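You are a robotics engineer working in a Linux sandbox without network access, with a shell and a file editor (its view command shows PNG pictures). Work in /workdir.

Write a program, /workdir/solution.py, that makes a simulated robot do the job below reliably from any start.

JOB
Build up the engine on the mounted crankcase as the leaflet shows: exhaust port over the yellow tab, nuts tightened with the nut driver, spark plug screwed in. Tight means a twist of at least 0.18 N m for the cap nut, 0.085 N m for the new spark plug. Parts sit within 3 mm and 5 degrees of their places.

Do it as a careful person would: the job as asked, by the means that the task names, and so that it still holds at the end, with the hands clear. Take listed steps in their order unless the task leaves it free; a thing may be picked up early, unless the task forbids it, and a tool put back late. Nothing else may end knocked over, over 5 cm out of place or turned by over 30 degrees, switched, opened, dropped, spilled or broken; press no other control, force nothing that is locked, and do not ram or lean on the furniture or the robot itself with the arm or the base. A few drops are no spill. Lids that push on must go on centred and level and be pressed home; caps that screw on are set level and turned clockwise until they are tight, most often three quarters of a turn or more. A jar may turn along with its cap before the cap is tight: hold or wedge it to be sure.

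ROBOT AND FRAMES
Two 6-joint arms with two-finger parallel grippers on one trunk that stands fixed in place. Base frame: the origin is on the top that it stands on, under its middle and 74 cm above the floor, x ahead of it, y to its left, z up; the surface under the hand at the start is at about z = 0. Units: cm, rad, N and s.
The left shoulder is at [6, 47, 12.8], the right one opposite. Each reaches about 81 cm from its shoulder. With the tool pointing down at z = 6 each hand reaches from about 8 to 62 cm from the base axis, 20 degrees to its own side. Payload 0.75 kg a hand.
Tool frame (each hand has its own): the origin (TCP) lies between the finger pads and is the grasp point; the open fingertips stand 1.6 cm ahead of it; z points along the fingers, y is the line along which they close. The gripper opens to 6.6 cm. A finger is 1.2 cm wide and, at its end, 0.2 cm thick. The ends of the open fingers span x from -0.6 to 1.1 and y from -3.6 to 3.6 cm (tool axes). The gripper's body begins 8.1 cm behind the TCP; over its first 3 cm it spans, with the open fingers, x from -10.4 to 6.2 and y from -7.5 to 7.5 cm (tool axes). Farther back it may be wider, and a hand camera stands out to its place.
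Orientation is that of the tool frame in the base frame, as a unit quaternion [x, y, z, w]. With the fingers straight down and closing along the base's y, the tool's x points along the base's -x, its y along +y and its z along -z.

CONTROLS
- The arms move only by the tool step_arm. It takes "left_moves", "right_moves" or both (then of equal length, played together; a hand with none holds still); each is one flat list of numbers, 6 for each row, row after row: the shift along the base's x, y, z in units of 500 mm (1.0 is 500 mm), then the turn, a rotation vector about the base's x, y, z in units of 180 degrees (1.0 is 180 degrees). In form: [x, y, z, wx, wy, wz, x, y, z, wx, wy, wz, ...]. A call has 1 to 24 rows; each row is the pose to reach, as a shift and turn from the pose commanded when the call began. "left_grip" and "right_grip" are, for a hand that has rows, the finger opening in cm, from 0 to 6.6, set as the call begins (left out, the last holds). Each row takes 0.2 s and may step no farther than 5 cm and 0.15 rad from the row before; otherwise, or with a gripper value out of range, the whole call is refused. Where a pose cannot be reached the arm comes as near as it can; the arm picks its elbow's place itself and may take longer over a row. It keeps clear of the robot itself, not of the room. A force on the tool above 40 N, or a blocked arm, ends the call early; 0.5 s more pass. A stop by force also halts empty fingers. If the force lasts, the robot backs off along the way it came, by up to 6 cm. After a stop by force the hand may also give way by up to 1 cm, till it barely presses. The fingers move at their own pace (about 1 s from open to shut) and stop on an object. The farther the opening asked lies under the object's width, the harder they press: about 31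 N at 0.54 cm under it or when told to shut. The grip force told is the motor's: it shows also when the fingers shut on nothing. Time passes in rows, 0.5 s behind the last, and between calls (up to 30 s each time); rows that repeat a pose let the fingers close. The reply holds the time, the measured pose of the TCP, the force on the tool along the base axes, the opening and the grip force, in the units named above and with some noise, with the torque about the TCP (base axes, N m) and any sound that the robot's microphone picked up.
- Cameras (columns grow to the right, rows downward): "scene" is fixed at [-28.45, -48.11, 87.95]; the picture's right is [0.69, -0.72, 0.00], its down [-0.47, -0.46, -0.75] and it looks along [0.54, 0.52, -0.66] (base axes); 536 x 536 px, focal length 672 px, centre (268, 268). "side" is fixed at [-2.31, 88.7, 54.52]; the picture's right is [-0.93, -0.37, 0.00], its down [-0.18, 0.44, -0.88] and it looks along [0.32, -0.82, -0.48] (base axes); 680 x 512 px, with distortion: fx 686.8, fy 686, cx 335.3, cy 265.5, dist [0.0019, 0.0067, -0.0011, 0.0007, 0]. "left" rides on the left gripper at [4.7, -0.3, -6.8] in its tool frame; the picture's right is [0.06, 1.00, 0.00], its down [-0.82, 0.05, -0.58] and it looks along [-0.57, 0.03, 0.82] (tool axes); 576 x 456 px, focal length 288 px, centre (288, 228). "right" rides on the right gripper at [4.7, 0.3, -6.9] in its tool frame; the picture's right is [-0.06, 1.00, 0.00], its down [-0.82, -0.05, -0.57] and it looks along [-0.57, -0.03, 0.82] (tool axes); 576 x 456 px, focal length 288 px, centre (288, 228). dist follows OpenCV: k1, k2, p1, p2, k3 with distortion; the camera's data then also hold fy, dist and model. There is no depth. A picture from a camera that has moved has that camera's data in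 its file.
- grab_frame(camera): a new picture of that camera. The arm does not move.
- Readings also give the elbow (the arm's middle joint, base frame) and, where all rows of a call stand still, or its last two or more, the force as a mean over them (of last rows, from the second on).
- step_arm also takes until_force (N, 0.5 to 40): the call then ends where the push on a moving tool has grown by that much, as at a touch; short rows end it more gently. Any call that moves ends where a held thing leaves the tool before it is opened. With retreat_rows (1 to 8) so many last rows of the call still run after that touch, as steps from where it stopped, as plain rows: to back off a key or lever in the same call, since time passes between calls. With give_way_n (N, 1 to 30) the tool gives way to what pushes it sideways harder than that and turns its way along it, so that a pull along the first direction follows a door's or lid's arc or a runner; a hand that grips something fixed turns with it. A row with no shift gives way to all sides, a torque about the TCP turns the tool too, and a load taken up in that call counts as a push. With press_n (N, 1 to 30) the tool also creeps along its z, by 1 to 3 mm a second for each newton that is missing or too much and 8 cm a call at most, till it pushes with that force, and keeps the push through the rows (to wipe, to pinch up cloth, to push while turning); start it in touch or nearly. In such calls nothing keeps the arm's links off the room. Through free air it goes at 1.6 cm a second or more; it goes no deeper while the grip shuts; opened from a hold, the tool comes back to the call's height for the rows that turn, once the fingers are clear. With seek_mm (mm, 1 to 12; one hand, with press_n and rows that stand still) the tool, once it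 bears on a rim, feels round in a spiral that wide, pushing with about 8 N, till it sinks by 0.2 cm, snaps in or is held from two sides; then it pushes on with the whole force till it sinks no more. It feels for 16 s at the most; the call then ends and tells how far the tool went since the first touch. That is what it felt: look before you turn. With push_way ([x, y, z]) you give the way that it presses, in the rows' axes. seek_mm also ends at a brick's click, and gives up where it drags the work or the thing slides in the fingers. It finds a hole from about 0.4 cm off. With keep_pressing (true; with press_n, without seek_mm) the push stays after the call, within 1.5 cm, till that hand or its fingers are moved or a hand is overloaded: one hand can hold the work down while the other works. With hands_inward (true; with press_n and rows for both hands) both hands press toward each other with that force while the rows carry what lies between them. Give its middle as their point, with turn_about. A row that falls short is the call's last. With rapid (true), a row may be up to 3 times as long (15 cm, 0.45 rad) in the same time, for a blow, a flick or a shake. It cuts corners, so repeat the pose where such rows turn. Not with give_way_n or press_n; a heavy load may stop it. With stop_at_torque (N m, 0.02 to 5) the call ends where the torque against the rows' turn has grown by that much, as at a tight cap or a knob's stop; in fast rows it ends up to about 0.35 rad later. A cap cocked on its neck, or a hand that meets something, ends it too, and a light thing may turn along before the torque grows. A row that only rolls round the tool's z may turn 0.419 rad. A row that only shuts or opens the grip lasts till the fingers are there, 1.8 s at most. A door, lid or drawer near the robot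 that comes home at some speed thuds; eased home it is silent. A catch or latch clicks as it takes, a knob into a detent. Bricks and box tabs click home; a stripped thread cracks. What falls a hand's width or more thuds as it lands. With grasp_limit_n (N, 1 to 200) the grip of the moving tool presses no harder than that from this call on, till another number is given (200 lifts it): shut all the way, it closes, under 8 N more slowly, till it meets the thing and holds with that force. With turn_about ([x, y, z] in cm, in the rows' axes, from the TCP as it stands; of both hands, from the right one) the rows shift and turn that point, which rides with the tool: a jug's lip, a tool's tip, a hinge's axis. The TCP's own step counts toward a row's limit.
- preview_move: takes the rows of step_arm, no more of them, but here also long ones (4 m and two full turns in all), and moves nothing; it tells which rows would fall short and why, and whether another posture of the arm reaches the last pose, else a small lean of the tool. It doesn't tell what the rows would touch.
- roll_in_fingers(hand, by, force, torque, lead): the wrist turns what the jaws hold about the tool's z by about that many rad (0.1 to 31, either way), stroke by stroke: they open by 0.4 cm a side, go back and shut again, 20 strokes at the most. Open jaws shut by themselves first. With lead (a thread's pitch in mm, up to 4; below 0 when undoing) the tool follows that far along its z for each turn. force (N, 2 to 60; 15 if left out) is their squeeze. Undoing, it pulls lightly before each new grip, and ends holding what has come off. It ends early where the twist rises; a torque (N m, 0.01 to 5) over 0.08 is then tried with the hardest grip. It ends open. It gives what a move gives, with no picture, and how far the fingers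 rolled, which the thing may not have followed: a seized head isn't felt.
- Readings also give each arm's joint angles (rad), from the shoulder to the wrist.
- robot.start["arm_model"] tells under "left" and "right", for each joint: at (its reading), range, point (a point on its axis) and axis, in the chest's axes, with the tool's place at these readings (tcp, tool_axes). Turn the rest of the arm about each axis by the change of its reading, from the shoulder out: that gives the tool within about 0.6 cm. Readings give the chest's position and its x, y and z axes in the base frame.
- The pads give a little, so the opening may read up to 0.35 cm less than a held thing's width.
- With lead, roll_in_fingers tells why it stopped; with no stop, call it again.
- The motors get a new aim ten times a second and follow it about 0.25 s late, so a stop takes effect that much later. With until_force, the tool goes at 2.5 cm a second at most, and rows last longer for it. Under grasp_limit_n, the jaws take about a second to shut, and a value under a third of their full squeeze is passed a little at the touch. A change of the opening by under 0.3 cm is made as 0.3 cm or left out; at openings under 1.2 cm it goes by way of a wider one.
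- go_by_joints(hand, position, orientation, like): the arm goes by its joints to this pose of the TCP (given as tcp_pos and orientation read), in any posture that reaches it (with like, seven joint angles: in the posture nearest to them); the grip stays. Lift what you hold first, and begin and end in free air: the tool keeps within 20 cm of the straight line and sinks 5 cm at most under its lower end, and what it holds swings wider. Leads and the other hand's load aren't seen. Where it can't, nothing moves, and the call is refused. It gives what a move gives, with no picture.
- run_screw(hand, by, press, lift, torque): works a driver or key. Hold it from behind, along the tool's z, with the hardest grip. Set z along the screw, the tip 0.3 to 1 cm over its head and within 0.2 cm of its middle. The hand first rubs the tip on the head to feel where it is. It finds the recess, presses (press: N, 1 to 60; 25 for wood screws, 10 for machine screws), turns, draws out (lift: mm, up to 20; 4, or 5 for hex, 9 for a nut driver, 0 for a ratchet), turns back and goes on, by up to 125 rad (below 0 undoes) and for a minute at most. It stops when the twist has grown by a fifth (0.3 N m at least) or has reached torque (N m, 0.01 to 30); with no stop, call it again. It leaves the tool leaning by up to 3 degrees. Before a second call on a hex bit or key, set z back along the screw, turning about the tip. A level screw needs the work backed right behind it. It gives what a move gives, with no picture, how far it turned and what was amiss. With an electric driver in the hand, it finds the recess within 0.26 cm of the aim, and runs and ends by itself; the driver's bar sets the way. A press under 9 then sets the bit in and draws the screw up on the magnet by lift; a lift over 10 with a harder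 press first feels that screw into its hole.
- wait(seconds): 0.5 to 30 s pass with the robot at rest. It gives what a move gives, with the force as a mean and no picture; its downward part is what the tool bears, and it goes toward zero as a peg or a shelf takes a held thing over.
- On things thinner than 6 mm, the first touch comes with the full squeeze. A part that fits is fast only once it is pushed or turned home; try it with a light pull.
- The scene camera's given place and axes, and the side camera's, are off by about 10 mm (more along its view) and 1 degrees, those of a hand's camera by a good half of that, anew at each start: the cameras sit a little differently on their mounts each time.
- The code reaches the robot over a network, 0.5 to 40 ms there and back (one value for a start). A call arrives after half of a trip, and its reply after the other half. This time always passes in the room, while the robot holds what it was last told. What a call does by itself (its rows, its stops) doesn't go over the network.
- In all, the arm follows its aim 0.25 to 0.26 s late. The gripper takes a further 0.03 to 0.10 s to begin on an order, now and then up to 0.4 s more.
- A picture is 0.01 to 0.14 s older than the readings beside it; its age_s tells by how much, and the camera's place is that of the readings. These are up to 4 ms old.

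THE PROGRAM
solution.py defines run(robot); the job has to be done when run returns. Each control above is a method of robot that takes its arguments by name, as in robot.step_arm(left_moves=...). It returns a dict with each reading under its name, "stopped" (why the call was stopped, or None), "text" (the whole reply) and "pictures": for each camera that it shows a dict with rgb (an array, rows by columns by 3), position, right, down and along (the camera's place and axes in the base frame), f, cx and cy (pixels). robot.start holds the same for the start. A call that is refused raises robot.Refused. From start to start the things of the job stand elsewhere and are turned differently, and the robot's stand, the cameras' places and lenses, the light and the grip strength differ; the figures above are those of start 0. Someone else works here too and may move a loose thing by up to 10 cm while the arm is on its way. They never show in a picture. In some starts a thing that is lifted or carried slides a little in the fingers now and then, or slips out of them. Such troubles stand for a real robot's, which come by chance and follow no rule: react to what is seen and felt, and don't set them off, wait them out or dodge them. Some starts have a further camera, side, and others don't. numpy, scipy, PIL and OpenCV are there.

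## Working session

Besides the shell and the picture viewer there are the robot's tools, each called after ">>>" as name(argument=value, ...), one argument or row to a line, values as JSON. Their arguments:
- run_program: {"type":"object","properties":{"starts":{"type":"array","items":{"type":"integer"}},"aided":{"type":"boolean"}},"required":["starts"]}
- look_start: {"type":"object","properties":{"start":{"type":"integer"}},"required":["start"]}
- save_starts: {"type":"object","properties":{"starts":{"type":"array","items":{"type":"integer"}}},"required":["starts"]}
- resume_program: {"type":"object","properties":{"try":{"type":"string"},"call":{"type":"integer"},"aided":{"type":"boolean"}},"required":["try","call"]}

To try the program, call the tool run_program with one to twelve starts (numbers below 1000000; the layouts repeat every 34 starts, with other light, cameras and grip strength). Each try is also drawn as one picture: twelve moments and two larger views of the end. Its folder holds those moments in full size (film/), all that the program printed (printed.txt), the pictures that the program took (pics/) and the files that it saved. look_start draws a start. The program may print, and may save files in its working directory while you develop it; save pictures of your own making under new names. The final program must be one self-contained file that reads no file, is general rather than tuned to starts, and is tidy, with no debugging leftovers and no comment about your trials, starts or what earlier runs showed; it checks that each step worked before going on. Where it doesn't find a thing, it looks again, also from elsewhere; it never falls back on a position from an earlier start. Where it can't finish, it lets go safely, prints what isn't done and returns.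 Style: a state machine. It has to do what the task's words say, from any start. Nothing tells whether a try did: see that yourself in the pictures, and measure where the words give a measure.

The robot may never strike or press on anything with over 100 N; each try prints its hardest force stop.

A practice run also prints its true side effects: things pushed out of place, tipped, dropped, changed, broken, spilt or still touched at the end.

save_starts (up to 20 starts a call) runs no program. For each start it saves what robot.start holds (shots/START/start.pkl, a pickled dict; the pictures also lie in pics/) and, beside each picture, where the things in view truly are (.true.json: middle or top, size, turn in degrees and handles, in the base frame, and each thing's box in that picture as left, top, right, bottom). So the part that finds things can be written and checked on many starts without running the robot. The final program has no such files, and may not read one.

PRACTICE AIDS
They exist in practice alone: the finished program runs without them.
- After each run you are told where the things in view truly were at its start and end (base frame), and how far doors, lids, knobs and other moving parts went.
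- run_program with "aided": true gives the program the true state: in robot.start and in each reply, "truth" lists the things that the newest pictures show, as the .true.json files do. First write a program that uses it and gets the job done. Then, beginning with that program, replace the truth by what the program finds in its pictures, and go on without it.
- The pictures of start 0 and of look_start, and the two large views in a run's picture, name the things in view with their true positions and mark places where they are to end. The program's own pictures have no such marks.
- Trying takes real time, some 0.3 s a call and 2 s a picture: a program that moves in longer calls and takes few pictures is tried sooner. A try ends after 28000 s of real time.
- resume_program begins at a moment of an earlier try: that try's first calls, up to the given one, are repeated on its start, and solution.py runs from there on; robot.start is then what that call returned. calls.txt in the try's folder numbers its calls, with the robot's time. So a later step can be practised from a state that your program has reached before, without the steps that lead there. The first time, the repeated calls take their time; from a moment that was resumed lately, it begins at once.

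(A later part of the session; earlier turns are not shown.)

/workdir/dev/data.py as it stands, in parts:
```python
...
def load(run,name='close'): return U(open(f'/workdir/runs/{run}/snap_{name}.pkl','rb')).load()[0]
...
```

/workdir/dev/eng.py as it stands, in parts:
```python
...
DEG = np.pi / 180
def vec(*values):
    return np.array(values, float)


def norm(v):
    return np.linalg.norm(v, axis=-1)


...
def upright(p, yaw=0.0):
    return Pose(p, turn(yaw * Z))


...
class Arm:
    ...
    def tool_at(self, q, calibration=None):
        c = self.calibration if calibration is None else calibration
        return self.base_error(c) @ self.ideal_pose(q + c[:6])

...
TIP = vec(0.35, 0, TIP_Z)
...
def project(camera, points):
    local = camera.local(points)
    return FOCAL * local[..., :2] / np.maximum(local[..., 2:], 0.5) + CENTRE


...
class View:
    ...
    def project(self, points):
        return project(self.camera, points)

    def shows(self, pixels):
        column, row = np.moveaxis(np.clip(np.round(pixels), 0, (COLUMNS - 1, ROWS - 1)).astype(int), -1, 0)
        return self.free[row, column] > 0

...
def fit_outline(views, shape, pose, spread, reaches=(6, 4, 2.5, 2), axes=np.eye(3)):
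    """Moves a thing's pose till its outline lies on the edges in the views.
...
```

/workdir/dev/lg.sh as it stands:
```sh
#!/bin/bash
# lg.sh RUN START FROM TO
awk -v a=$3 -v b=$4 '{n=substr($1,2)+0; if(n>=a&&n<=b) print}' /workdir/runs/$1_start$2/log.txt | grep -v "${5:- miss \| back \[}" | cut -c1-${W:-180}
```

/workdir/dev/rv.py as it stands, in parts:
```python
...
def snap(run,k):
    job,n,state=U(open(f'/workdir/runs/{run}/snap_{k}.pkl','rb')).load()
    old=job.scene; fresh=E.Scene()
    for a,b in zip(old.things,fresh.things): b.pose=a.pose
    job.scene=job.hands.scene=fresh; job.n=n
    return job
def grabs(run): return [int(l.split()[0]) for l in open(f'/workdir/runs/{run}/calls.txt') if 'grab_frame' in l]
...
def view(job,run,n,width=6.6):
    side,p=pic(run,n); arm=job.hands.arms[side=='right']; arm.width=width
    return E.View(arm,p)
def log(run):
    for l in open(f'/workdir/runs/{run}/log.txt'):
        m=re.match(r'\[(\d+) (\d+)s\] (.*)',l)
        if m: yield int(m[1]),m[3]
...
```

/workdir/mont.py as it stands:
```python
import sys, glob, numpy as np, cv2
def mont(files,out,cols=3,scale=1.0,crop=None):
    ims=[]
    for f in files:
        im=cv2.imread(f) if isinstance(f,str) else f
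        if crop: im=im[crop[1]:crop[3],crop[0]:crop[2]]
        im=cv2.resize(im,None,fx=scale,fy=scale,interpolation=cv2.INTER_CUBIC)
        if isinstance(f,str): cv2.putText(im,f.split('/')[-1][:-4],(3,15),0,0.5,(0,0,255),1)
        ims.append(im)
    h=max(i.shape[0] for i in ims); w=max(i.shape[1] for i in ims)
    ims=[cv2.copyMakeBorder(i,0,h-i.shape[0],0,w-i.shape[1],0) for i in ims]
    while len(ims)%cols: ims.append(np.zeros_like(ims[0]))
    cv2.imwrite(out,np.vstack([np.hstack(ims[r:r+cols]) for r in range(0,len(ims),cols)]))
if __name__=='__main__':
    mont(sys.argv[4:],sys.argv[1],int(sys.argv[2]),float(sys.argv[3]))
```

```bash
cd /workdir/dev; cat > w2.py <<'EOF'
from rv import *
for run in ('017_start8','017_start5','017_start11','017_start13','017_start22','017_start1','017_start0'):
    L=list(log(run))
    job=snap(run,8); sc=job.scene
    print(run,'before',[round(n.pose.yaw/DEG%60) for n in sc.nuts])
    nxt=[n for n,s in L if s.startswith('SNAP 9')]
    pics=[n for n in grabs(run) if job.n-1<=n<(nxt[0]+15 if nxt else 1e9)]
    for n in pics:
        v=view(job,run,n,2.5); out=[]
        for nut in sc.nuts:
            if norm(v.camera.p-nut.pose.p)>22 or not v.shows(v.project(nut.pose.p+Z)): out.append('   -   '); continue
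            fits=[fit_outline([v],nut.shape,upright(nut.pose.p+.1*Z,y*DEG),vec(.15,.15,.1,.002,.002,.15),(4,3,2,2)) for y in (0,15,30,45)]
            f=max(fits,key=lambda f:f.count); out.append('%2.0f %.2f'%(f.pose.yaw/DEG%60,f.share) if f.share>.6 else '   -   ')
        if any('.' in o for o in out): print(n,out)
EOF
python3 w2.py
```

```text
017_start8 before [1, 15, 16, 60]
373 ['60 0.80', '16 0.82', '   -   ', '53 0.85']
438 ['   -   ', '16 0.72', '10 0.73', '10 0.80']
441 ['   -   ', '   -   ', '16 0.79', '   -   ']
017_start5 before [16, 45, 31, 47]
359 ['   -   ', '   -   ', '30 0.84', '47 0.83']
373 ['17 0.62', '14 0.77', ' 7 0.67', '45 0.76']
382 ['   -   ', '   -   ', '30 0.83', '   -   ']
428 ['   -   ', '   -   ', '   -   ', '48 0.93']
431 ['   -   ', '   -   ', '31 0.84', '   -   ']
017_start11 before [30, 30, 29, 44]
342 ['   -   ', '30 0.85', '30 0.89', '45 0.89']
355 ['   -   ', '25 0.75', '35 0.79', '   -   ']
360 ['   -   ', '29 0.73', '27 0.79', '44 0.63']
409 ['   -   ', '   -   ', '31 0.80', '44 0.77']
412 ['   -   ', '30 0.67', '31 0.86', '   -   ']
017_start13 before [44, 46, 1, 31]
339 ['   -   ', '   -   ', ' 2 0.77', '32 0.76']
363 ['   -   ', '   -   ', '   -   ', '30 0.80']
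409 ['   -   ', '46 0.61', '   -   ', '31 0.62']
017_start22 before [45, 16, 30, 58]
322 ['44 0.96', '16 0.90', '30 0.89', '53 0.88']
334 ['   -   ', '17 0.83', '29 0.72', '   -   ']
343 ['   -   ', '15 0.74', '25 0.68', '58 0.83']
390 ['   -   ', '16 0.60', '27 0.72', '58 0.77']
392 ['   -   ', '16 0.64', '30 0.89', '   -   ']
017_start1 before [29, 29, 1, 9]
366 ['30 0.81', '   -   ', '59 0.85', ' 9 0.89']
380 ['28 0.61', '32 0.77', '   -   ', '   -   ']
391 ['   -   ', '   -   ', '58 0.64', '   -   ']
393 ['   -   ', '31 0.81', '   -   ', ' 8 0.64']
406 ['   -   ', '   -   ', '58 0.65', '   -   ']
463 ['   -   ', '   -   ', '   -   ', ' 7 0.71']
468 ['   -   ', '31 0.62', '   -   ', ' 7 0.76']
471 ['   -   ', '   -   ', '   -   ', ' 4 0.85']
017_start0 before [44, 31, 45, 14]
326 ['45 0.90', '31 0.82', '   -   ', '12 0.77']
371 ['   -   ', '28 0.76', '44 0.78', '25 0.67']
382 ['   -   ', '29 0.74', '   -   ', '15 0.79']
384 ['   -   ', '30 0.76', '44 0.75', '   -   ']
392 ['   -   ', '32 0.71', '   -   ', '17 0.80']
394 ['   -   ', '31 0.78', '45 0.80', '18 0.64']
409 ['   -   ', '   -   ', '   -   ', '15 0.86']
411 ['   -   ', '27 0.77', '46 0.67', '16 0.60']
424 ['   -   ', '   -   ', '   -   ', '15 0.83']
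469 ['   -   ', '   -   ', '   -   ', '14 0.76']
472 ['20 0.85', '   -   ', '40 0.87', '31 0.79']
```

```bash
cd /workdir; grep -n "left the tool\|thud\|TROUBLE" runs/017_start*/log.txt | sed 's/runs.017_start//; s/log.txt:[0-9]*://' | cut -c1-230
```

```text
0/[167 288s] TROUBLE the head is not where it was
0/[338 538s] TROUBLE the nut driver can't be put in its place as it is held
0/[341 540s] TROUBLE the nut driver can't be put in its place as it is held
0/[491 806s] TROUBLE the nut driver is not where it was
0/[503 825s] TROUBLE the left arm was stopped on its way
0/[545 893s] TROUBLE the nut driver is nowhere to be seen
0/[588 962s] TROUBLE the nut driver is nowhere to be seen
0/[608 990s] TROUBLE the left arm was stopped on its way
0/[612 993s] TROUBLE the left arm was stopped on its way
0/[616 996s] TROUBLE the left arm was stopped on its way
0/[620 999s] TROUBLE the left arm was stopped on its way
0/[623 1002s] TROUBLE the left arm was stopped on its way
0/[626 1005s] TROUBLE the left arm was stopped on its way
1/[249 417s] TROUBLE the cap nut 2 can't be put in its place as it is held
1/[252 419s] TROUBLE the cap nut 2 can't be put in its place as it is held
10/[265 423s] TROUBLE the fingers did not close on the cap nut 1 as they should
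10/[280 447s] TROUBLE the fingers did not close on the cap nut 1 as they should
10/[295 470s] TROUBLE the fingers did not close on the cap nut 1 as they should
10/[310 493s] TROUBLE the fingers did not close on the cap nut 1 as they should
11/[709 1332s] TROUBLE the nut driver is nowhere to be seen
11/[752 1405s] TROUBLE the nut driver is nowhere to be seen
11/[795 1477s] TROUBLE the nut driver is nowhere to be seen
13/[152 260s] TROUBLE the left arm has no clear way
13/[290 449s] TROUBLE the hand was stopped at the place of the cap nut 3
13/[693 1275s] TROUBLE the nut driver is nowhere to be seen
13/[738 1347s] TROUBLE the nut driver is nowhere to be seen
13/[783 1420s] TROUBLE the nut driver is nowhere to be seen
13/[828 1494s] TROUBLE the nut driver is nowhere to be seen
2/[239 384s]   > step_arm {} | stopped in row 3 (right hand): the held thing left the tool; the commanded pose is now the measured one | stopped in row 3 (right hand): the held thing left the tool; the commanded pose is now the me
2/[239 384s] TROUBLE the cap nut 1 did not come up
2/[325 529s] TROUBLE the cap nut 1 is nowhere to be seen
2/[391 641s] TROUBLE the cap nut 1 is nowhere to be seen
2/[452 744s] TROUBLE the cap nut 1 is nowhere to be seen
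2/[484 797s] TROUBLE the hand was stopped at the place of the spark plug
2/[488 801s] TROUBLE the left arm was stopped on its way
2/[491 805s]   > step_arm {} | stopped in row 4 (left hand): the held thing left the tool; the commanded pose is now the measured one | heard: thud stops so far: 2, the hardest at 45 N stopped in row 4 (left hand): the held thing 
2/[491 805s] TROUBLE the left arm was stopped on its way
2/[598 987s] TROUBLE the spark plug does not go into its place
22/[595 1030s] TROUBLE the nut driver is nowhere to be seen
22/[636 1097s] TROUBLE the nut driver is nowhere to be seen
22/[677 1164s] TROUBLE the nut driver is nowhere to be seen
22/[718 1230s] TROUBLE the nut driver is nowhere to be seen
23/[218 367s] TROUBLE the right arm has no clear way
23/[318 511s]   > step_arm {} | stopped in row 3 (left hand): the held thing left the tool; the commanded pose is now the measured one | stopped in row 3 (left hand): the held thing left the tool; the commanded pose is now the mea
23/[318 511s] TROUBLE the cap nut 2 did not come up
23/[364 587s] TROUBLE no hand can take the cap nut 2 as it lies
23/[376 630s] TROUBLE no hand can take the cap nut 2 as it lies
26/[81 172s] TROUBLE the base gasket can't be put in its place as it is held
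26/[84 173s] TROUBLE the base gasket can't be put in its place as it is held
26/[87 175s] TROUBLE there is no place to set down the base gasket
26/[90 177s] TROUBLE the base gasket can't be put in its place as it is held
26/[92 178s] TROUBLE there is no place to set down the base gasket
26/[94 180s] TROUBLE there is no place to set down the base gasket
31/[300 466s]   > step_arm {} | stopped in row 3 (left hand): the held thing left the tool; the commanded pose is now the measured one | stopped in row 3 (left hand): the held thing left the tool; the commanded pose is now the mea
31/[300 466s] TROUBLE the cap nut 3 did not come up
31/[331 521s] TROUBLE the cap nut 3 is not where it was
31/[410 663s] TROUBLE the left arm was stopped on its way
31/[413 665s] TROUBLE the left arm was stopped on its way
8/[213 352s] TROUBLE the cap nut 1 can't be put in its place as it is held
8/[216 354s] TROUBLE the cap nut 1 can't be put in its place as it is held
8/[305 486s] TROUBLE the right hand met something on its way down
```

```bash
cd /workdir; W=200 dev/lg.sh 017 13 135 160 | cut -c1-190; echo; W=200 dev/lg.sh 017 13 278 300; echo;  W=200 dev/lg.sh 017 23 208 222; echo; W=200 dev/lg.sh 017 8 296 310 ' back '
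```

```text
[136 235s] released [-0.06 -0.04  0.01] [-0.03 -0.03  0.03]
[138 237s]    truth [31.4, -8.0, 12.7] [10.0, 15.4] yaw -90.0 tilt 0 mine [31.98 -7.76 12.58]
[138 237s] confirm barrel 0.854 199.892 tint 0.503 [-0.04 -0.05  0.02] [-0.38  0.19 -0.  ]
[138 237s] == decide fit the barrel
[138 237s] off seat [-0.04 -0.05  0.02] [-0.38  0.19 -0.  ]
[138 237s] == advance fit the barrel
[138 237s] SNAP 2 call 138 real 610
[138 237s] == find fit the head gasket
[141 245s]    truth [36.3, 3.2, 1.6] [1.5, 1.7] yaw -94.0 tilt 0 mine [36.19  3.37  1.56]
[141 245s] confirm head gasket 0.897 208.108 tint 1.0 [ 0.06  0.01 -0.05] [-0.01  0.05  0.09]
[141 245s] == decide fit the head gasket
[141 245s] off seat [  4.28  11.16 -13.84] [-0.34  0.21 -4.24]
[141 245s] == take fit the head gasket
[141 245s] plan left 1.179 5.9 0.0 tilts 30.046 29.703 True
[145 252s]    truth [36.3, 3.2, 1.6] [1.5, 1.7] yaw -94.0 tilt 0 mine [36.25  3.38  1.51]
[145 252s] confirm head gasket 0.928 215.189 tint 1.0 [-0.02 -0.01 -0.  ] [ 1.02 -0.19 -0.06]
[150 258s] gripped 5.83 5.9 [-0.   -0.04  0.2 ]
[152 260s]    truth [36.2, 3.2, 3.3] [3.2, 3.4] yaw -96.0 tilt 0 mine [36.13  3.38  3.26]
[152 260s] in hand [ 0.03  0.   -0.01] [-0.42 -0.01  1.05] 0.884 182.15 5.83
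[152 260s] == put fit the head gasket
[152 260s] TROUBLE the left arm has no clear way
[152 260s] == recover fit the head gasket
[153 261s]    anchor [ 0.07 -0.04  0.18] [-0.29 -0.29 -0.21]
[154 262s]    anchor [-0.24  0.   -0.01] [ 0.12  0.1  -0.08]
[155 262s]    truth [36.3, 3.1, 3.5] [3.4, 3.6] yaw -96.0 tilt 1 mine [36.19  3.32  3.47]
[155 262s] in hand [-0. -0.  0.] [0.02 0.11 0.02] 0.899 185.109 5.83
[155 262s] == put fit the head gasket
[159 270s]    truth [32.0, -8.1, 19.8] [19.7, 19.9] yaw -90.0 tilt 1 mine [31.93 -7.84 19.76]
[159 270s] in hand [-0.01 -0.   -0.  ] [-0.08 -0.32  0.  ] 0.883 182.75 5.83

[278 435s]    truth [28.7, -33.5, 2.6] [1.9, 3.4] yaw 81.0 tilt 1 mine [ 28.68 -33.3    2.65]
[278 435s] in hand [0. 0. 0.] [ 0.01  0.19 -0.02] 0.545 46.306 1.22
[278 435s] == put start cap nut 3
[282 442s]    truth [29.8, -6.0, 20.2] [19.4, 20.9] yaw -180.0 tilt 1 mine [29.81 -5.77 20.2 ]
[282 442s] in hand [-0.02 -0.   -0.  ] [ 0.03 -0.41 -0.02] 0.804 67.516 1.22
[282 442s] head [ 0.05 -0.02 -0.1 ] 0.039 0.624 111.66
[282 442s] stud [-0.04 -0.04 -0.  ] 0.571 35.944
[290 449s]   > step_arm {} | stopped in row 3 (right hand): the force on the tool passed its limit at 40 N (the readings are from after the stop); the commanded pose is now the measured one | stops so
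[290 449s] probe [0.09 0.01 0.26] asked -0.3 [-2.1 -3.7 -7.9]
[290 449s] TROUBLE the hand was stopped at the place of the cap nut 3
[290 449s] == recover start cap nut 3
[291 450s]    anchor [-0.39 -0.03  0.2 ] [ 0.16 -0.39  0.09]
[292 450s]    anchor [-0.02 -0.03  0.02] [-0.16 -0.04 -0.  ]
[293 450s]    truth [29.8, -5.9, 18.2] [17.5, 18.9] yaw -180.0 tilt 0 mine [29.86 -5.76 18.25]
[293 450s] in hand [-0.09  0.   -0.  ] [ 0.01  0.14 -0.04] 0.748 63.547 1.22
[293 450s] == put start cap nut 3
[295 452s]    truth [29.9, -5.9, 20.2] [19.5, 21.0] yaw 166.0 tilt 0 mine [29.83 -5.68 20.29]
[295 452s] in hand [-0.03 -0.01  0.  ] [-0.03 -1.13 -0.04] 0.79 67.128 1.22
[295 452s] head [ 0.08 -0.02 -0.06] -0.313 0.634 116.112
[295 452s] stud [-0.03  0.04  0.  ] 0.481 29.853

[209 348s]    look
[211 352s]    look
[215 360s]    look
[215 360s] lead 0.774 [ 36.03 -13.73   0.  ]
[215 360s] lead 0.335 [37.35  6.31  0.8 ]
[215 360s] lead 0.263 [37.71  1.27  0.8 ]
[218 367s]    truth [35.9, -13.7, 0.7] [0.0, 1.5] yaw 62.0 tilt 0 mine [ 36.03 -13.73   0.72]
[218 367s] TROUBLE the right arm has no clear way
[218 367s] == recover start cap nut 1
[219 374s]    anchor [-0.3   0.    0.14] [ 0.06 -0.4   0.05]
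[220 374s]    anchor [-0.04 -0.1  -0.14] [-0.17  0.15 -0.05]
[220 374s] == find start cap nut 1
[222 375s]    truth [35.9, -13.7, 0.7] [0.0, 1.5] yaw 62.0 tilt 0 mine [ 36.03 -13.73   0.72]

[296 469s]    truth [15.8, -28.4, 0.7] [0.0, 1.5] yaw 93.0 tilt 0 mine [ 15.38 -28.68   0.72]
[299 474s]    truth [15.8, -28.4, 0.7] [0.0, 1.5] yaw 93.0 tilt 0 mine [ 15.38 -28.68   0.72]
[299 474s] located cap nut 3 0.675 0.747
[299 474s] hollow [np.float64(0.6753129604227859)]
[299 474s] confirm cap nut 3 0.748 284.278 tint 0.0 [-0.   -0.    0.01] [-0.12  0.03 -0.44]
[299 474s] == decide start cap nut 3
[299 474s] off seat [  1.03 -37.6  -17.27] [-0.23  0.31  1.82]
[299 474s] == take start cap nut 3
[299 474s] plan right 2.677 1.5 0.3 tilts 14.966 15.032 True
[303 483s]    truth [15.8, -28.4, 0.7] [0.0, 1.5] yaw 93.0 tilt 0 mine [ 15.31 -28.55   0.75]
[303 483s] confirm cap nut 3 0.716 151.104 tint 0.0 [ 0.02  0.02 -0.01] [ 0.06 -0.06  0.69]
[304 484s]    miss [ 0.05 -0.04 -0.02] [-0.02 -0.13 -0.45]
[305 486s]   > step_arm {} | stopped in row 4 (right hand): the force on the tool passed its limit at 44 N (the readings are from after the stop); the commanded pose is now the measured one | stops so
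[305 486s] TROUBLE the right hand met something on its way down
[305 486s] == recover start cap nut 3
[306 487s]    anchor [-0.25  0.03 -0.05] [-0.02  0.11  0.11]
[307 488s]    anchor [-0.05 -0.06  0.02] [-0.22  0.17 -0.11]
[307 488s] == find start cap nut 3
[310 491s]    truth [15.8, -28.4, 0.7] [0.0, 1.5] yaw 93.0 tilt 0 mine [ 15.33 -28.53   0.74]
```

```bash
cd /workdir/dev; cat >> rv.py <<'EOF'
def moves(run):
    f=open(f'/workdir/runs/{run}/moves.pkl','rb'); out=[]
    while True:
        try: out.append(pickle.load(f))
        except EOFError: return out
EOF
cat > w3.py <<'EOF'
from rv import *
def show(run,a,b,k=0):
    job=snap(run,k)
    for m in moves(run):
        if a<=m['n']<=b:
            arm=job.hands.arms[m['side']=='right']; t=arm.tool_at(m['q'])
            print(m['n'],m['side'][0],len(m['aims']),'q',m['q'],'lag',(m['aims'][-1]-m['q'])/DEG,'tip',t(TIP),'tilt %.0f'%(np.arccos(-t.R[2,2])/DEG),'F',m['force'],m['width'],(m['stop'] or '')[:30])
if __name__=='__main__': show(sys.argv[1],int(sys.argv[2]),int(sys.argv[3]))
EOF
python3 w3.py 017_start13 282 303; echo; python3 w3.py 017_start8 300 325
```

```text
283 r 2 q [ 1.06  0.41  1.08 -0.03  1.65 -1.04] lag [ 0.2  -2.54 -0.11 -0.02 -0.18  0.32] tip [29.87 -5.91 18.65] tilt 0 F [ 8.4 15.2  4.8] 1.22 
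284 r 2 q [ 1.06  0.41  1.08 -0.03  1.64 -1.04] lag [ 0.16 -2.41 -0.41  0.14  0.18  0.27] tip [29.85 -5.79 18.61] tilt 1 F [ 8.3 14.2  4.6] 1.22 
285 r 1 q [ 1.06  0.41  1.11 -0.03  1.63 -1.04] lag [ 0.07 -1.78 -0.41  0.01 -0.07  0.01] tip [29.75 -5.93 18.  ] tilt 0 F [ 7.6 12.   4.9] 1.22 
286 r 2 q [ 1.06  0.41  1.11 -0.03  1.62 -1.04] lag [ 0.06 -1.74 -0.51  0.01 -0.3   0.38] tip [29.77 -5.88 17.98] tilt 0 F [ 0.8  0.4 -1.6] 1.22 
287 r 2 q [ 1.06  0.41  1.11 -0.03  1.62 -1.03] lag [ 0.07 -1.68 -0.56  0.01 -0.44  0.13] tip [29.78 -5.87 18.  ] tilt 1 F [ 1.8  2.5 -0.2] 1.22 
288 r 2 q [ 1.06  0.41  1.11 -0.03  1.61 -1.04] lag [ 0.07 -1.72 -0.51  0.13 -0.08 -0.11] tip [29.94 -5.69 18.  ] tilt 1 F [4.  7.4 2.8] 1.22 
289 r 2 q [ 1.06  0.41  1.11 -0.03  1.62 -1.04] lag [ 0.04 -1.68 -0.64  0.14  0.2  -0.13] tip [29.78 -5.84 17.96] tilt 1 F [ 1.4  2.3 -1.1] 1.22 
290 r 4 q [ 1.06  0.41  1.12 -0.02  1.6  -1.04] lag [-0.01 -0.85  0.97 -0.1  -0.85  0.13] tip [29.94 -5.81 17.7 ] tilt 1 F [-2.1 -3.7 -7.9] 1.22 stopped in row 3 (right hand):
294 r 4 q [ 1.06  0.42  1.03 -0.02  1.69 -0.78] lag [-0.11 -0.13 -1.07  0.13  0.22  0.65] tip [29.88 -5.86 19.75] tilt 0 F [ -8.8 -12.6  -6.5] 1.22 
296 r 2 q [ 1.06  0.43  1.05 -0.04  1.68 -0.77] lag [ 0.22 -0.34  0.28 -0.23 -0.43  0.3 ] tip [29.92 -5.91 18.74] tilt 1 F [1.5 2.5 5.3] 1.22 
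297 r 1 q [ 1.06  0.42  1.08 -0.04  1.65 -0.76] lag [ 0.04 -2.5  -0.29  0.05  0.05  0.08] tip [29.87 -5.92 18.11] tilt 1 F [ 8.6 16.3  4.5] 1.22 
298 r 2 q [ 1.06  0.42  1.08 -0.04  1.64 -0.76] lag [-0.22 -2.3  -0.32  0.1   0.11 -0.39] tip [29.9  -5.79 18.25] tilt 1 F [3.5 6.4 0.6] 1.22 
299 r 2 q [ 1.06  0.42  1.08 -0.04  1.64 -0.77] lag [-0.17 -2.18 -0.53  0.06  0.49 -0.13] tip [30.03 -5.93 18.25] tilt 1 F [ 5.7 10.8  1.4] 1.22 
300 r 2 q [ 1.06  0.42  1.08 -0.04  1.65 -0.76] lag [ 0.08 -2.18 -0.49  0.04  0.1  -0.05] tip [29.76 -5.95 18.27] tilt 1 F [5.3 9.7 2. ] 1.22 
301 r 2 q [ 1.06  0.42  1.08 -0.04  1.65 -0.77] lag [-0.26 -2.19 -0.38 -0.17 -0.59 -0.09] tip [29.78 -5.95 18.31] tilt 1 F [-2.9 -3.3 -4.5] 1.22 
302 r 5 q [ 1.06  0.42  1.1  -0.04  1.62 -0.76] lag [-0.23  0.2   0.52 -0.06 -0.57  0.05] tip [29.88 -5.9  17.71] tilt 1 F [ 2.8  7.9 19.9] 1.22 
303 r 9 q [ 1.06  0.43  1.09 -0.03  1.64  0.01] lag [-0.23  0.31 -0.82  0.11 -0.    0.42] tip [29.67 -5.87 17.67] tilt 1 F [ -8.4 -12.7  -1.2] 1.22 

300 r 3 q [ 1.45 -0.29  2.45 -0.27  1.08 -1.11] lag [ 0.22 -1.22 -0.78  0.05  0.39  0.01] tip [ 13.87 -27.63   5.97] tilt 15 F [ 0.4  0.  -5.6] 2.35 
302 r 22 q [ 1.35 -0.35  2.59 -0.33  0.85  1.5 ] lag [-0.14 -1.16 -0.02 -0.17 -0.2  -0.2 ] tip [ 15.41 -28.59   3.59] tilt 15 F [ 1.9  7.1 -0.6] 2.35 
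304 r 3 q [ 1.35 -0.31  2.62 -0.35  0.78  1.51] lag [-0.13  0.29  0.08 -0.42 -0.18  0.66] tip [ 15.35 -28.49   2.12] tilt 15 F [-1.7  0.4  4.1] 2.35 
305 r 4 q [ 1.34 -0.29  2.64 -0.39  0.71  1.55] lag [ 0.17  2.46  0.44 -0.39 -0.89  1.12] tip [ 15.67 -28.15   1.35] tilt 16 F [-1.2 -0.8  6.6] 2.29 stopped in row 4 (right hand):
308 r 3 q [ 1.35 -0.38  2.59 -0.33  0.86  1.48] lag [-0.18 -1.08 -0.6   0.05 -0.09 -0.54] tip [ 15.46 -28.22   4.42] tilt 15 F [ 1.   2.1 -6.8] 6.59 
309 r 11 q [ 1.09 -0.04  2.31  0.    1.12 -0.04] lag [-0.16  0.01 -0.6   0.13  0.18 -0.3 ] tip [ 16.04 -27.81   3.2 ] tilt 15 F [-3.4 -5.  -0.8] 6.59 
311 r 3 q [ 1.09 -0.11  2.26  0.    1.24 -0.05] lag [ 0.02 -1.55 -0.61  0.27  0.29 -0.04] tip [ 16.01 -27.8    6.17] tilt 15 F [ 0.8 -0.9 -6.2] 6.59 
312 r 14 q [ 1.43 -0.22  2.5  -0.3   0.95 -1.09] lag [ 0.1  -1.18  0.11 -0.18 -0.23 -0.39] tip [ 14.51 -27.7    3.3 ] tilt 15 F [ 1.   7.6 -1. ] 6.59 
314 r 3 q [ 1.46 -0.28  2.44 -0.27  1.08 -1.11] lag [ 0.22 -1.34 -0.7   0.08  0.49 -0.15] tip [ 13.78 -27.32   6.12] tilt 15 F [ 0.7  1.6 -7. ] 2.44 
316 r 22 q [ 1.35 -0.36  2.6  -0.34  0.84  1.46] lag [-0.14 -1.13  0.03 -0.09 -0.29  0.14] tip [ 15.45 -28.58   3.64] tilt 15 F [0.9 6.9 0.1] 2.44 
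318 r 3 q [ 1.35 -0.31  2.63 -0.36  0.78  1.51] lag [ 0.23  0.38 -0.02 -0.4  -0.13  0.66] tip [ 15.45 -28.6    2.14] tilt 15 F [-0.3  0.3  4.6] 2.44 
319 r 4 q [ 1.35 -0.25  2.65 -0.39  0.7   1.56] lag [ 0.15  0.37  0.02 -0.48 -0.19  0.84] tip [ 15.43 -28.6    0.47] tilt 15 F [-1.1  1.3  4.2] 2.44 
320 r 5 q [ 1.35 -0.25  2.66 -0.4   0.69  1.56] lag [ 0.11  0.35 -0.2  -0.31  0.13  0.55] tip [ 15.41 -28.64   0.39] tilt 15 F [-1.2  1.1 10.2] 1.41 
321 r 3 q [ 1.35 -0.32  2.62 -0.35  0.79  1.51] lag [ 0.01 -1.3  -0.65  0.03  0.14 -0.34] tip [ 15.3  -28.7    2.32] tilt 15 F [ 0.9  2.  -7.3] 1.41 
323 r 6 q [ 1.37 -0.57  2.24 -0.26  1.39  1.31] lag [-0.5  -1.08 -0.71  0.25 -0.04 -0.69] tip [ 15.11 -28.61  17.39] tilt 15 F [ 1.2  2.5 -5.8] 1.41 
324 r 14 q [ 1.41  0.65  0.65  0.04  1.57 -0.19] lag [ 0.13 -0.32 -0.69  0.28  0.03 -0.33] tip [14.28  9.18 20.13] tilt 14 F [ -3.  -18.3  -7. ] 1.41 
```

```bash
cd /workdir/dev; python3 w3.py 017_start13 149 159; python3 w3.py 017_start23 214 228; echo; W=200 ./lg.sh 017 2 470 495; python3 w3.py 017_start2 476 492
```

```text
149 l 2 q [0.8  0.52 1.63 0.62 0.72 1.95] lag [ 0.27 -0.23 -0.23 -0.29  0.34  0.4 ] tip [36.25  3.13  0.87] tilt 29 F [ 1.6 -0.4  4.9] 6.53 
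150 l 5 q [0.8  0.52 1.62 0.62 0.73 1.95] lag [ 0.26 -0.27 -0.09  0.01  0.04  0.36] tip [36.22  3.17  0.86] tilt 29 F [ 3.8 -2.6  5.5] 5.83 
151 l 3 q [0.8  0.49 1.61 0.59 0.77 1.98] lag [ 0.09 -2.81 -0.71 -0.21  0.1   0.77] tip [36.11  3.17  2.61] tilt 29 F [-0.2 -0.7 -5.6] 5.83 
156 l 11 q [ 0.93  0.11  1.79 -0.03  1.66  1.82] lag [ 0.2  -2.16  0.41 -0.28  0.17  0.05] tip [23.91 24.35 12.21] tilt 25 F [ 4.  -5.5 -2.6] 5.83 
157 l 11 q [1.   0.47 0.89 0.31 1.33 2.61] lag [ 0.13 -0.45 -0.54 -0.   -0.3   0.32] tip [31.85 -5.14 24.12] tilt 30 F [-8.3 12.3 -5.3] 5.83 
158 l 4 q [1.03 0.56 0.92 0.31 1.21 2.62] lag [ 0.11 -0.34  0.2  -0.17 -0.38 -0.05] tip [31.93 -8.04 19.09] tilt 30 F [ 0.4 -0.8  4. ] 5.83 
214 r 4 q [0.79 0.64 0.87 0.31 1.62 1.64] lag [ 0.31 -2.92  0.13 -0.13 -0.26  0.16] tip [38.37 -4.73 14.37] tilt 15 F [14.5 14.8  3.5] 6.59 
216 r 15 q [0.83 0.61 0.94 0.04 1.85 0.02] lag [-0.01 -2.7   0.38  0.06 -0.07 -0.4 ] tip [ 36.87 -12.49  13.35] tilt 15 F [11.6 12.1  1.4] 6.59 
217 r 6 q [0.83 0.67 1.18 0.04 1.55 0.02] lag [-0.24 -0.09 -0.09  0.22 -0.12 -0.08] tip [ 36.82 -12.47   3.23] tilt 15 F [2.3 2.5 3.3] 6.59 
221 r 3 q [0.83 0.67 1.18 0.04 1.55 0.02] lag [-0.22 -0.26 -0.61  0.09  0.2   0.06] tip [ 36.98 -12.46   3.25] tilt 15 F [-8.8 -9.3 -0.7] 6.59 
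223 r 12 q [ 0.96 -0.18  1.46  0.03  1.95 -0.76] lag [-0.09 -1.88  0.4  -0.05 -0.1  -0.51] tip [ 21.43 -24.42  30.28] tilt 5 F [5.4 7.3 4.6] 6.59 
224 r 11 q [ 0.98  0.44  1.58 -0.23  1.18 -1.28] lag [ 0.24 -0.17  0.1  -0.29 -0.47  0.11] tip [ 34.76 -13.     3.13] tilt 15 F [1.5 1.7 3.7] 6.59 
226 r 3 q [ 0.98  0.4   1.54 -0.22  1.26 -1.31] lag [-0.03 -2.24 -0.88 -0.07  0.21  0.02] tip [ 34.68 -12.96   6.29] tilt 15 F [-0.4 -0.2 -6.1] 2.23 
227 r 4 q [ 0.98  0.34  1.4  -0.21  1.46 -1.35] lag [-0.05 -2.55 -0.78  0.1   0.19 -0.44] tip [ 34.8  -12.98  13.12] tilt 15 F [-0.6  0.2 -5.4] 2.23 

[470 778s] gripped 2.05 2.2 [ 0.03 -0.02  0.32]
[472 779s]    truth [8.9, -17.6, 3.2] [2.2, 4.1] yaw 152.0 tilt 90 mine [  9.3  -17.74   3.18]
[472 779s] in hand [ 0.07 -0.01 -0.02] [-0.08  0.37 -0.09] 0.743 138.273 2.05
[472 779s] == put screw in the spark plug
[477 789s]    truth [27.1, -3.0, 22.5] [19.5, 25.4] yaw -25.0 tilt 1 mine [27.45 -3.03 22.64]
[477 789s] in hand [ 0.11  0.05 -0.01] [ 25.46   0.67 -15.93] 0.63 107.743 2.02
[477 789s] head [-0.1  -0.09 -0.01] 0.082 0.562 64.673
[483 795s] probe [ 0.05  0.06 -0.21] asked -0.3 [ 6.2 -0.5  9.7]
[484 797s]   > step_arm {} | stopped in row 8 (left hand): the force on the tool passed its limit at 45 N (the readings are from after the stop); the commanded pose is now the measured one | stops so 
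[484 797s] TROUBLE the hand was stopped at the place of the spark plug
[484 797s] == recover screw in the spark plug
[485 798s]    anchor [0.04 0.01 0.01] [0.55 0.   0.06]
[486 799s]    anchor [-0.2  -0.01  0.37] [ 0.04 -0.58 -0.19]
[487 799s]    truth [26.9, -2.8, 20.2] [17.3, 23.2] yaw -105.0 tilt 1 mine [26.95 -2.92 20.45]
[487 799s] in hand [0.25 0.12 0.18] [-1.17  7.97 -2.24] 0.739 104.924 1.82
[487 799s] == put screw in the spark plug
[488 801s]   > step_arm {} | stopped in row 7 (left hand): the force on the tool passed its limit at 40 N (the readings are from after the stop); the commanded pose is now the measured one | stops so 
[488 801s] TROUBLE the left arm was stopped on its way
[488 801s] == recover screw in the spark plug
[489 802s]    anchor [-0.06  0.   -0.  ] [0.47 0.17 0.27]
[490 802s]    anchor [-0.   -0.03 -0.04] [ 0.05 -0.01 -0.1 ]
[490 802s] == search screw in the spark plug
[491 805s]   > step_arm {} | stopped in row 4 (left hand): the held thing left the tool; the commanded pose is now the measured one | heard: thud stops so far: 2, the hardest at 45 N stopped in row 4 
[491 805s] TROUBLE the left arm was stopped on its way
[491 805s] == recover screw in the spark plug
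[492 805s]    anchor [ 0.   -0.01  0.  ] [ 0.  0. -0.]
[493 806s]    anchor [-0.   -0.01  0.01] [-0.    0.    0.12]
[493 806s] == find screw in the spark plug
[493 806s] == search screw in the spark plug
476 l 3 q [0.92 0.24 1.62 1.08 0.88 1.6 ] lag [ 0.09 -0.18 -0.01  0.13 -0.33 -0.07] tip [27.26 -3.71 21.42] tilt 60 F [ 1.8 -1.4  4.4] 2.02 
478 l 5 q [0.86 0.55 1.15 0.99 1.45 1.44] lag [-0.09 -0.23 -0.88  0.31  0.23 -0.08] tip [26.82 -3.66 20.5 ] tilt 59 F [-8.7  9.8 -3. ] 2.02 
479 l 2 q [0.86 0.55 1.15 0.99 1.46 1.45] lag [ 0.21 -0.3  -0.78  0.44  0.19  0.42] tip [26.66 -3.75 20.49] tilt 59 F [-6.8  7.8 -1.4] 2.02 
480 l 1 q [0.86 0.55 1.19 1.   1.44 1.42] lag [-0.09 -0.03 -0.71  0.34  0.19  0.44] tip [26.71 -3.61 19.61] tilt 59 F [ 2.4 -3.5  2.8] 2.02 
481 l 2 q [0.86 0.55 1.19 0.99 1.43 1.42] lag [ 0.3  -0.13 -0.72  0.52 -0.25 -0.37] tip [26.77 -3.71 19.46] tilt 59 F [-4.1  8.7  2. ] 2.02 
482 l 2 q [0.86 0.55 1.19 0.99 1.43 1.41] lag [ 0.35 -0.47 -0.67  0.58  0.11  0.07] tip [26.74 -3.69 19.19] tilt 59 F [-9.1 10.8 -1.8] 2.0 
483 l 2 q [0.86 0.55 1.2  1.01 1.43 1.4 ] lag [ 0.44 -0.01  0.01 -0.01 -0.29 -0.02] tip [26.77 -3.66 19.09] tilt 59 F [ 6.2 -0.5  9.7] 2.0 
484 l 9 q [0.88 1.03 0.33 1.04 2.   1.48] lag [ 3.08  3.64 -6.4  -1.13 14.98 -4.72] tip [26.26 -3.21 19.11] tilt 60 F [ 11.1 -12.6   6.4] 1.82 stopped in row 8 (left hand): 
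488 l 17 q [0.96 0.85 0.47 0.81 1.95 0.97] lag [ 17.69 -30.6   23.9  -22.9   -7.75 -70.1 ] tip [23.76 -3.06 21.05] tilt 47 F [-14.7  14.7  -2.8] 0.03 stopped in row 7 (left hand): 
491 l 17 q [0.73 0.57 0.76 0.61 1.92 0.72] lag [-47.2  -53.35  48.86 -38.28  -2.57 -49.88] tip [33.4   7.18 24.95] tilt 37 F [ 5.8 -5.1  4.8] 0.0 stopped in row 4 (left hand): 
```

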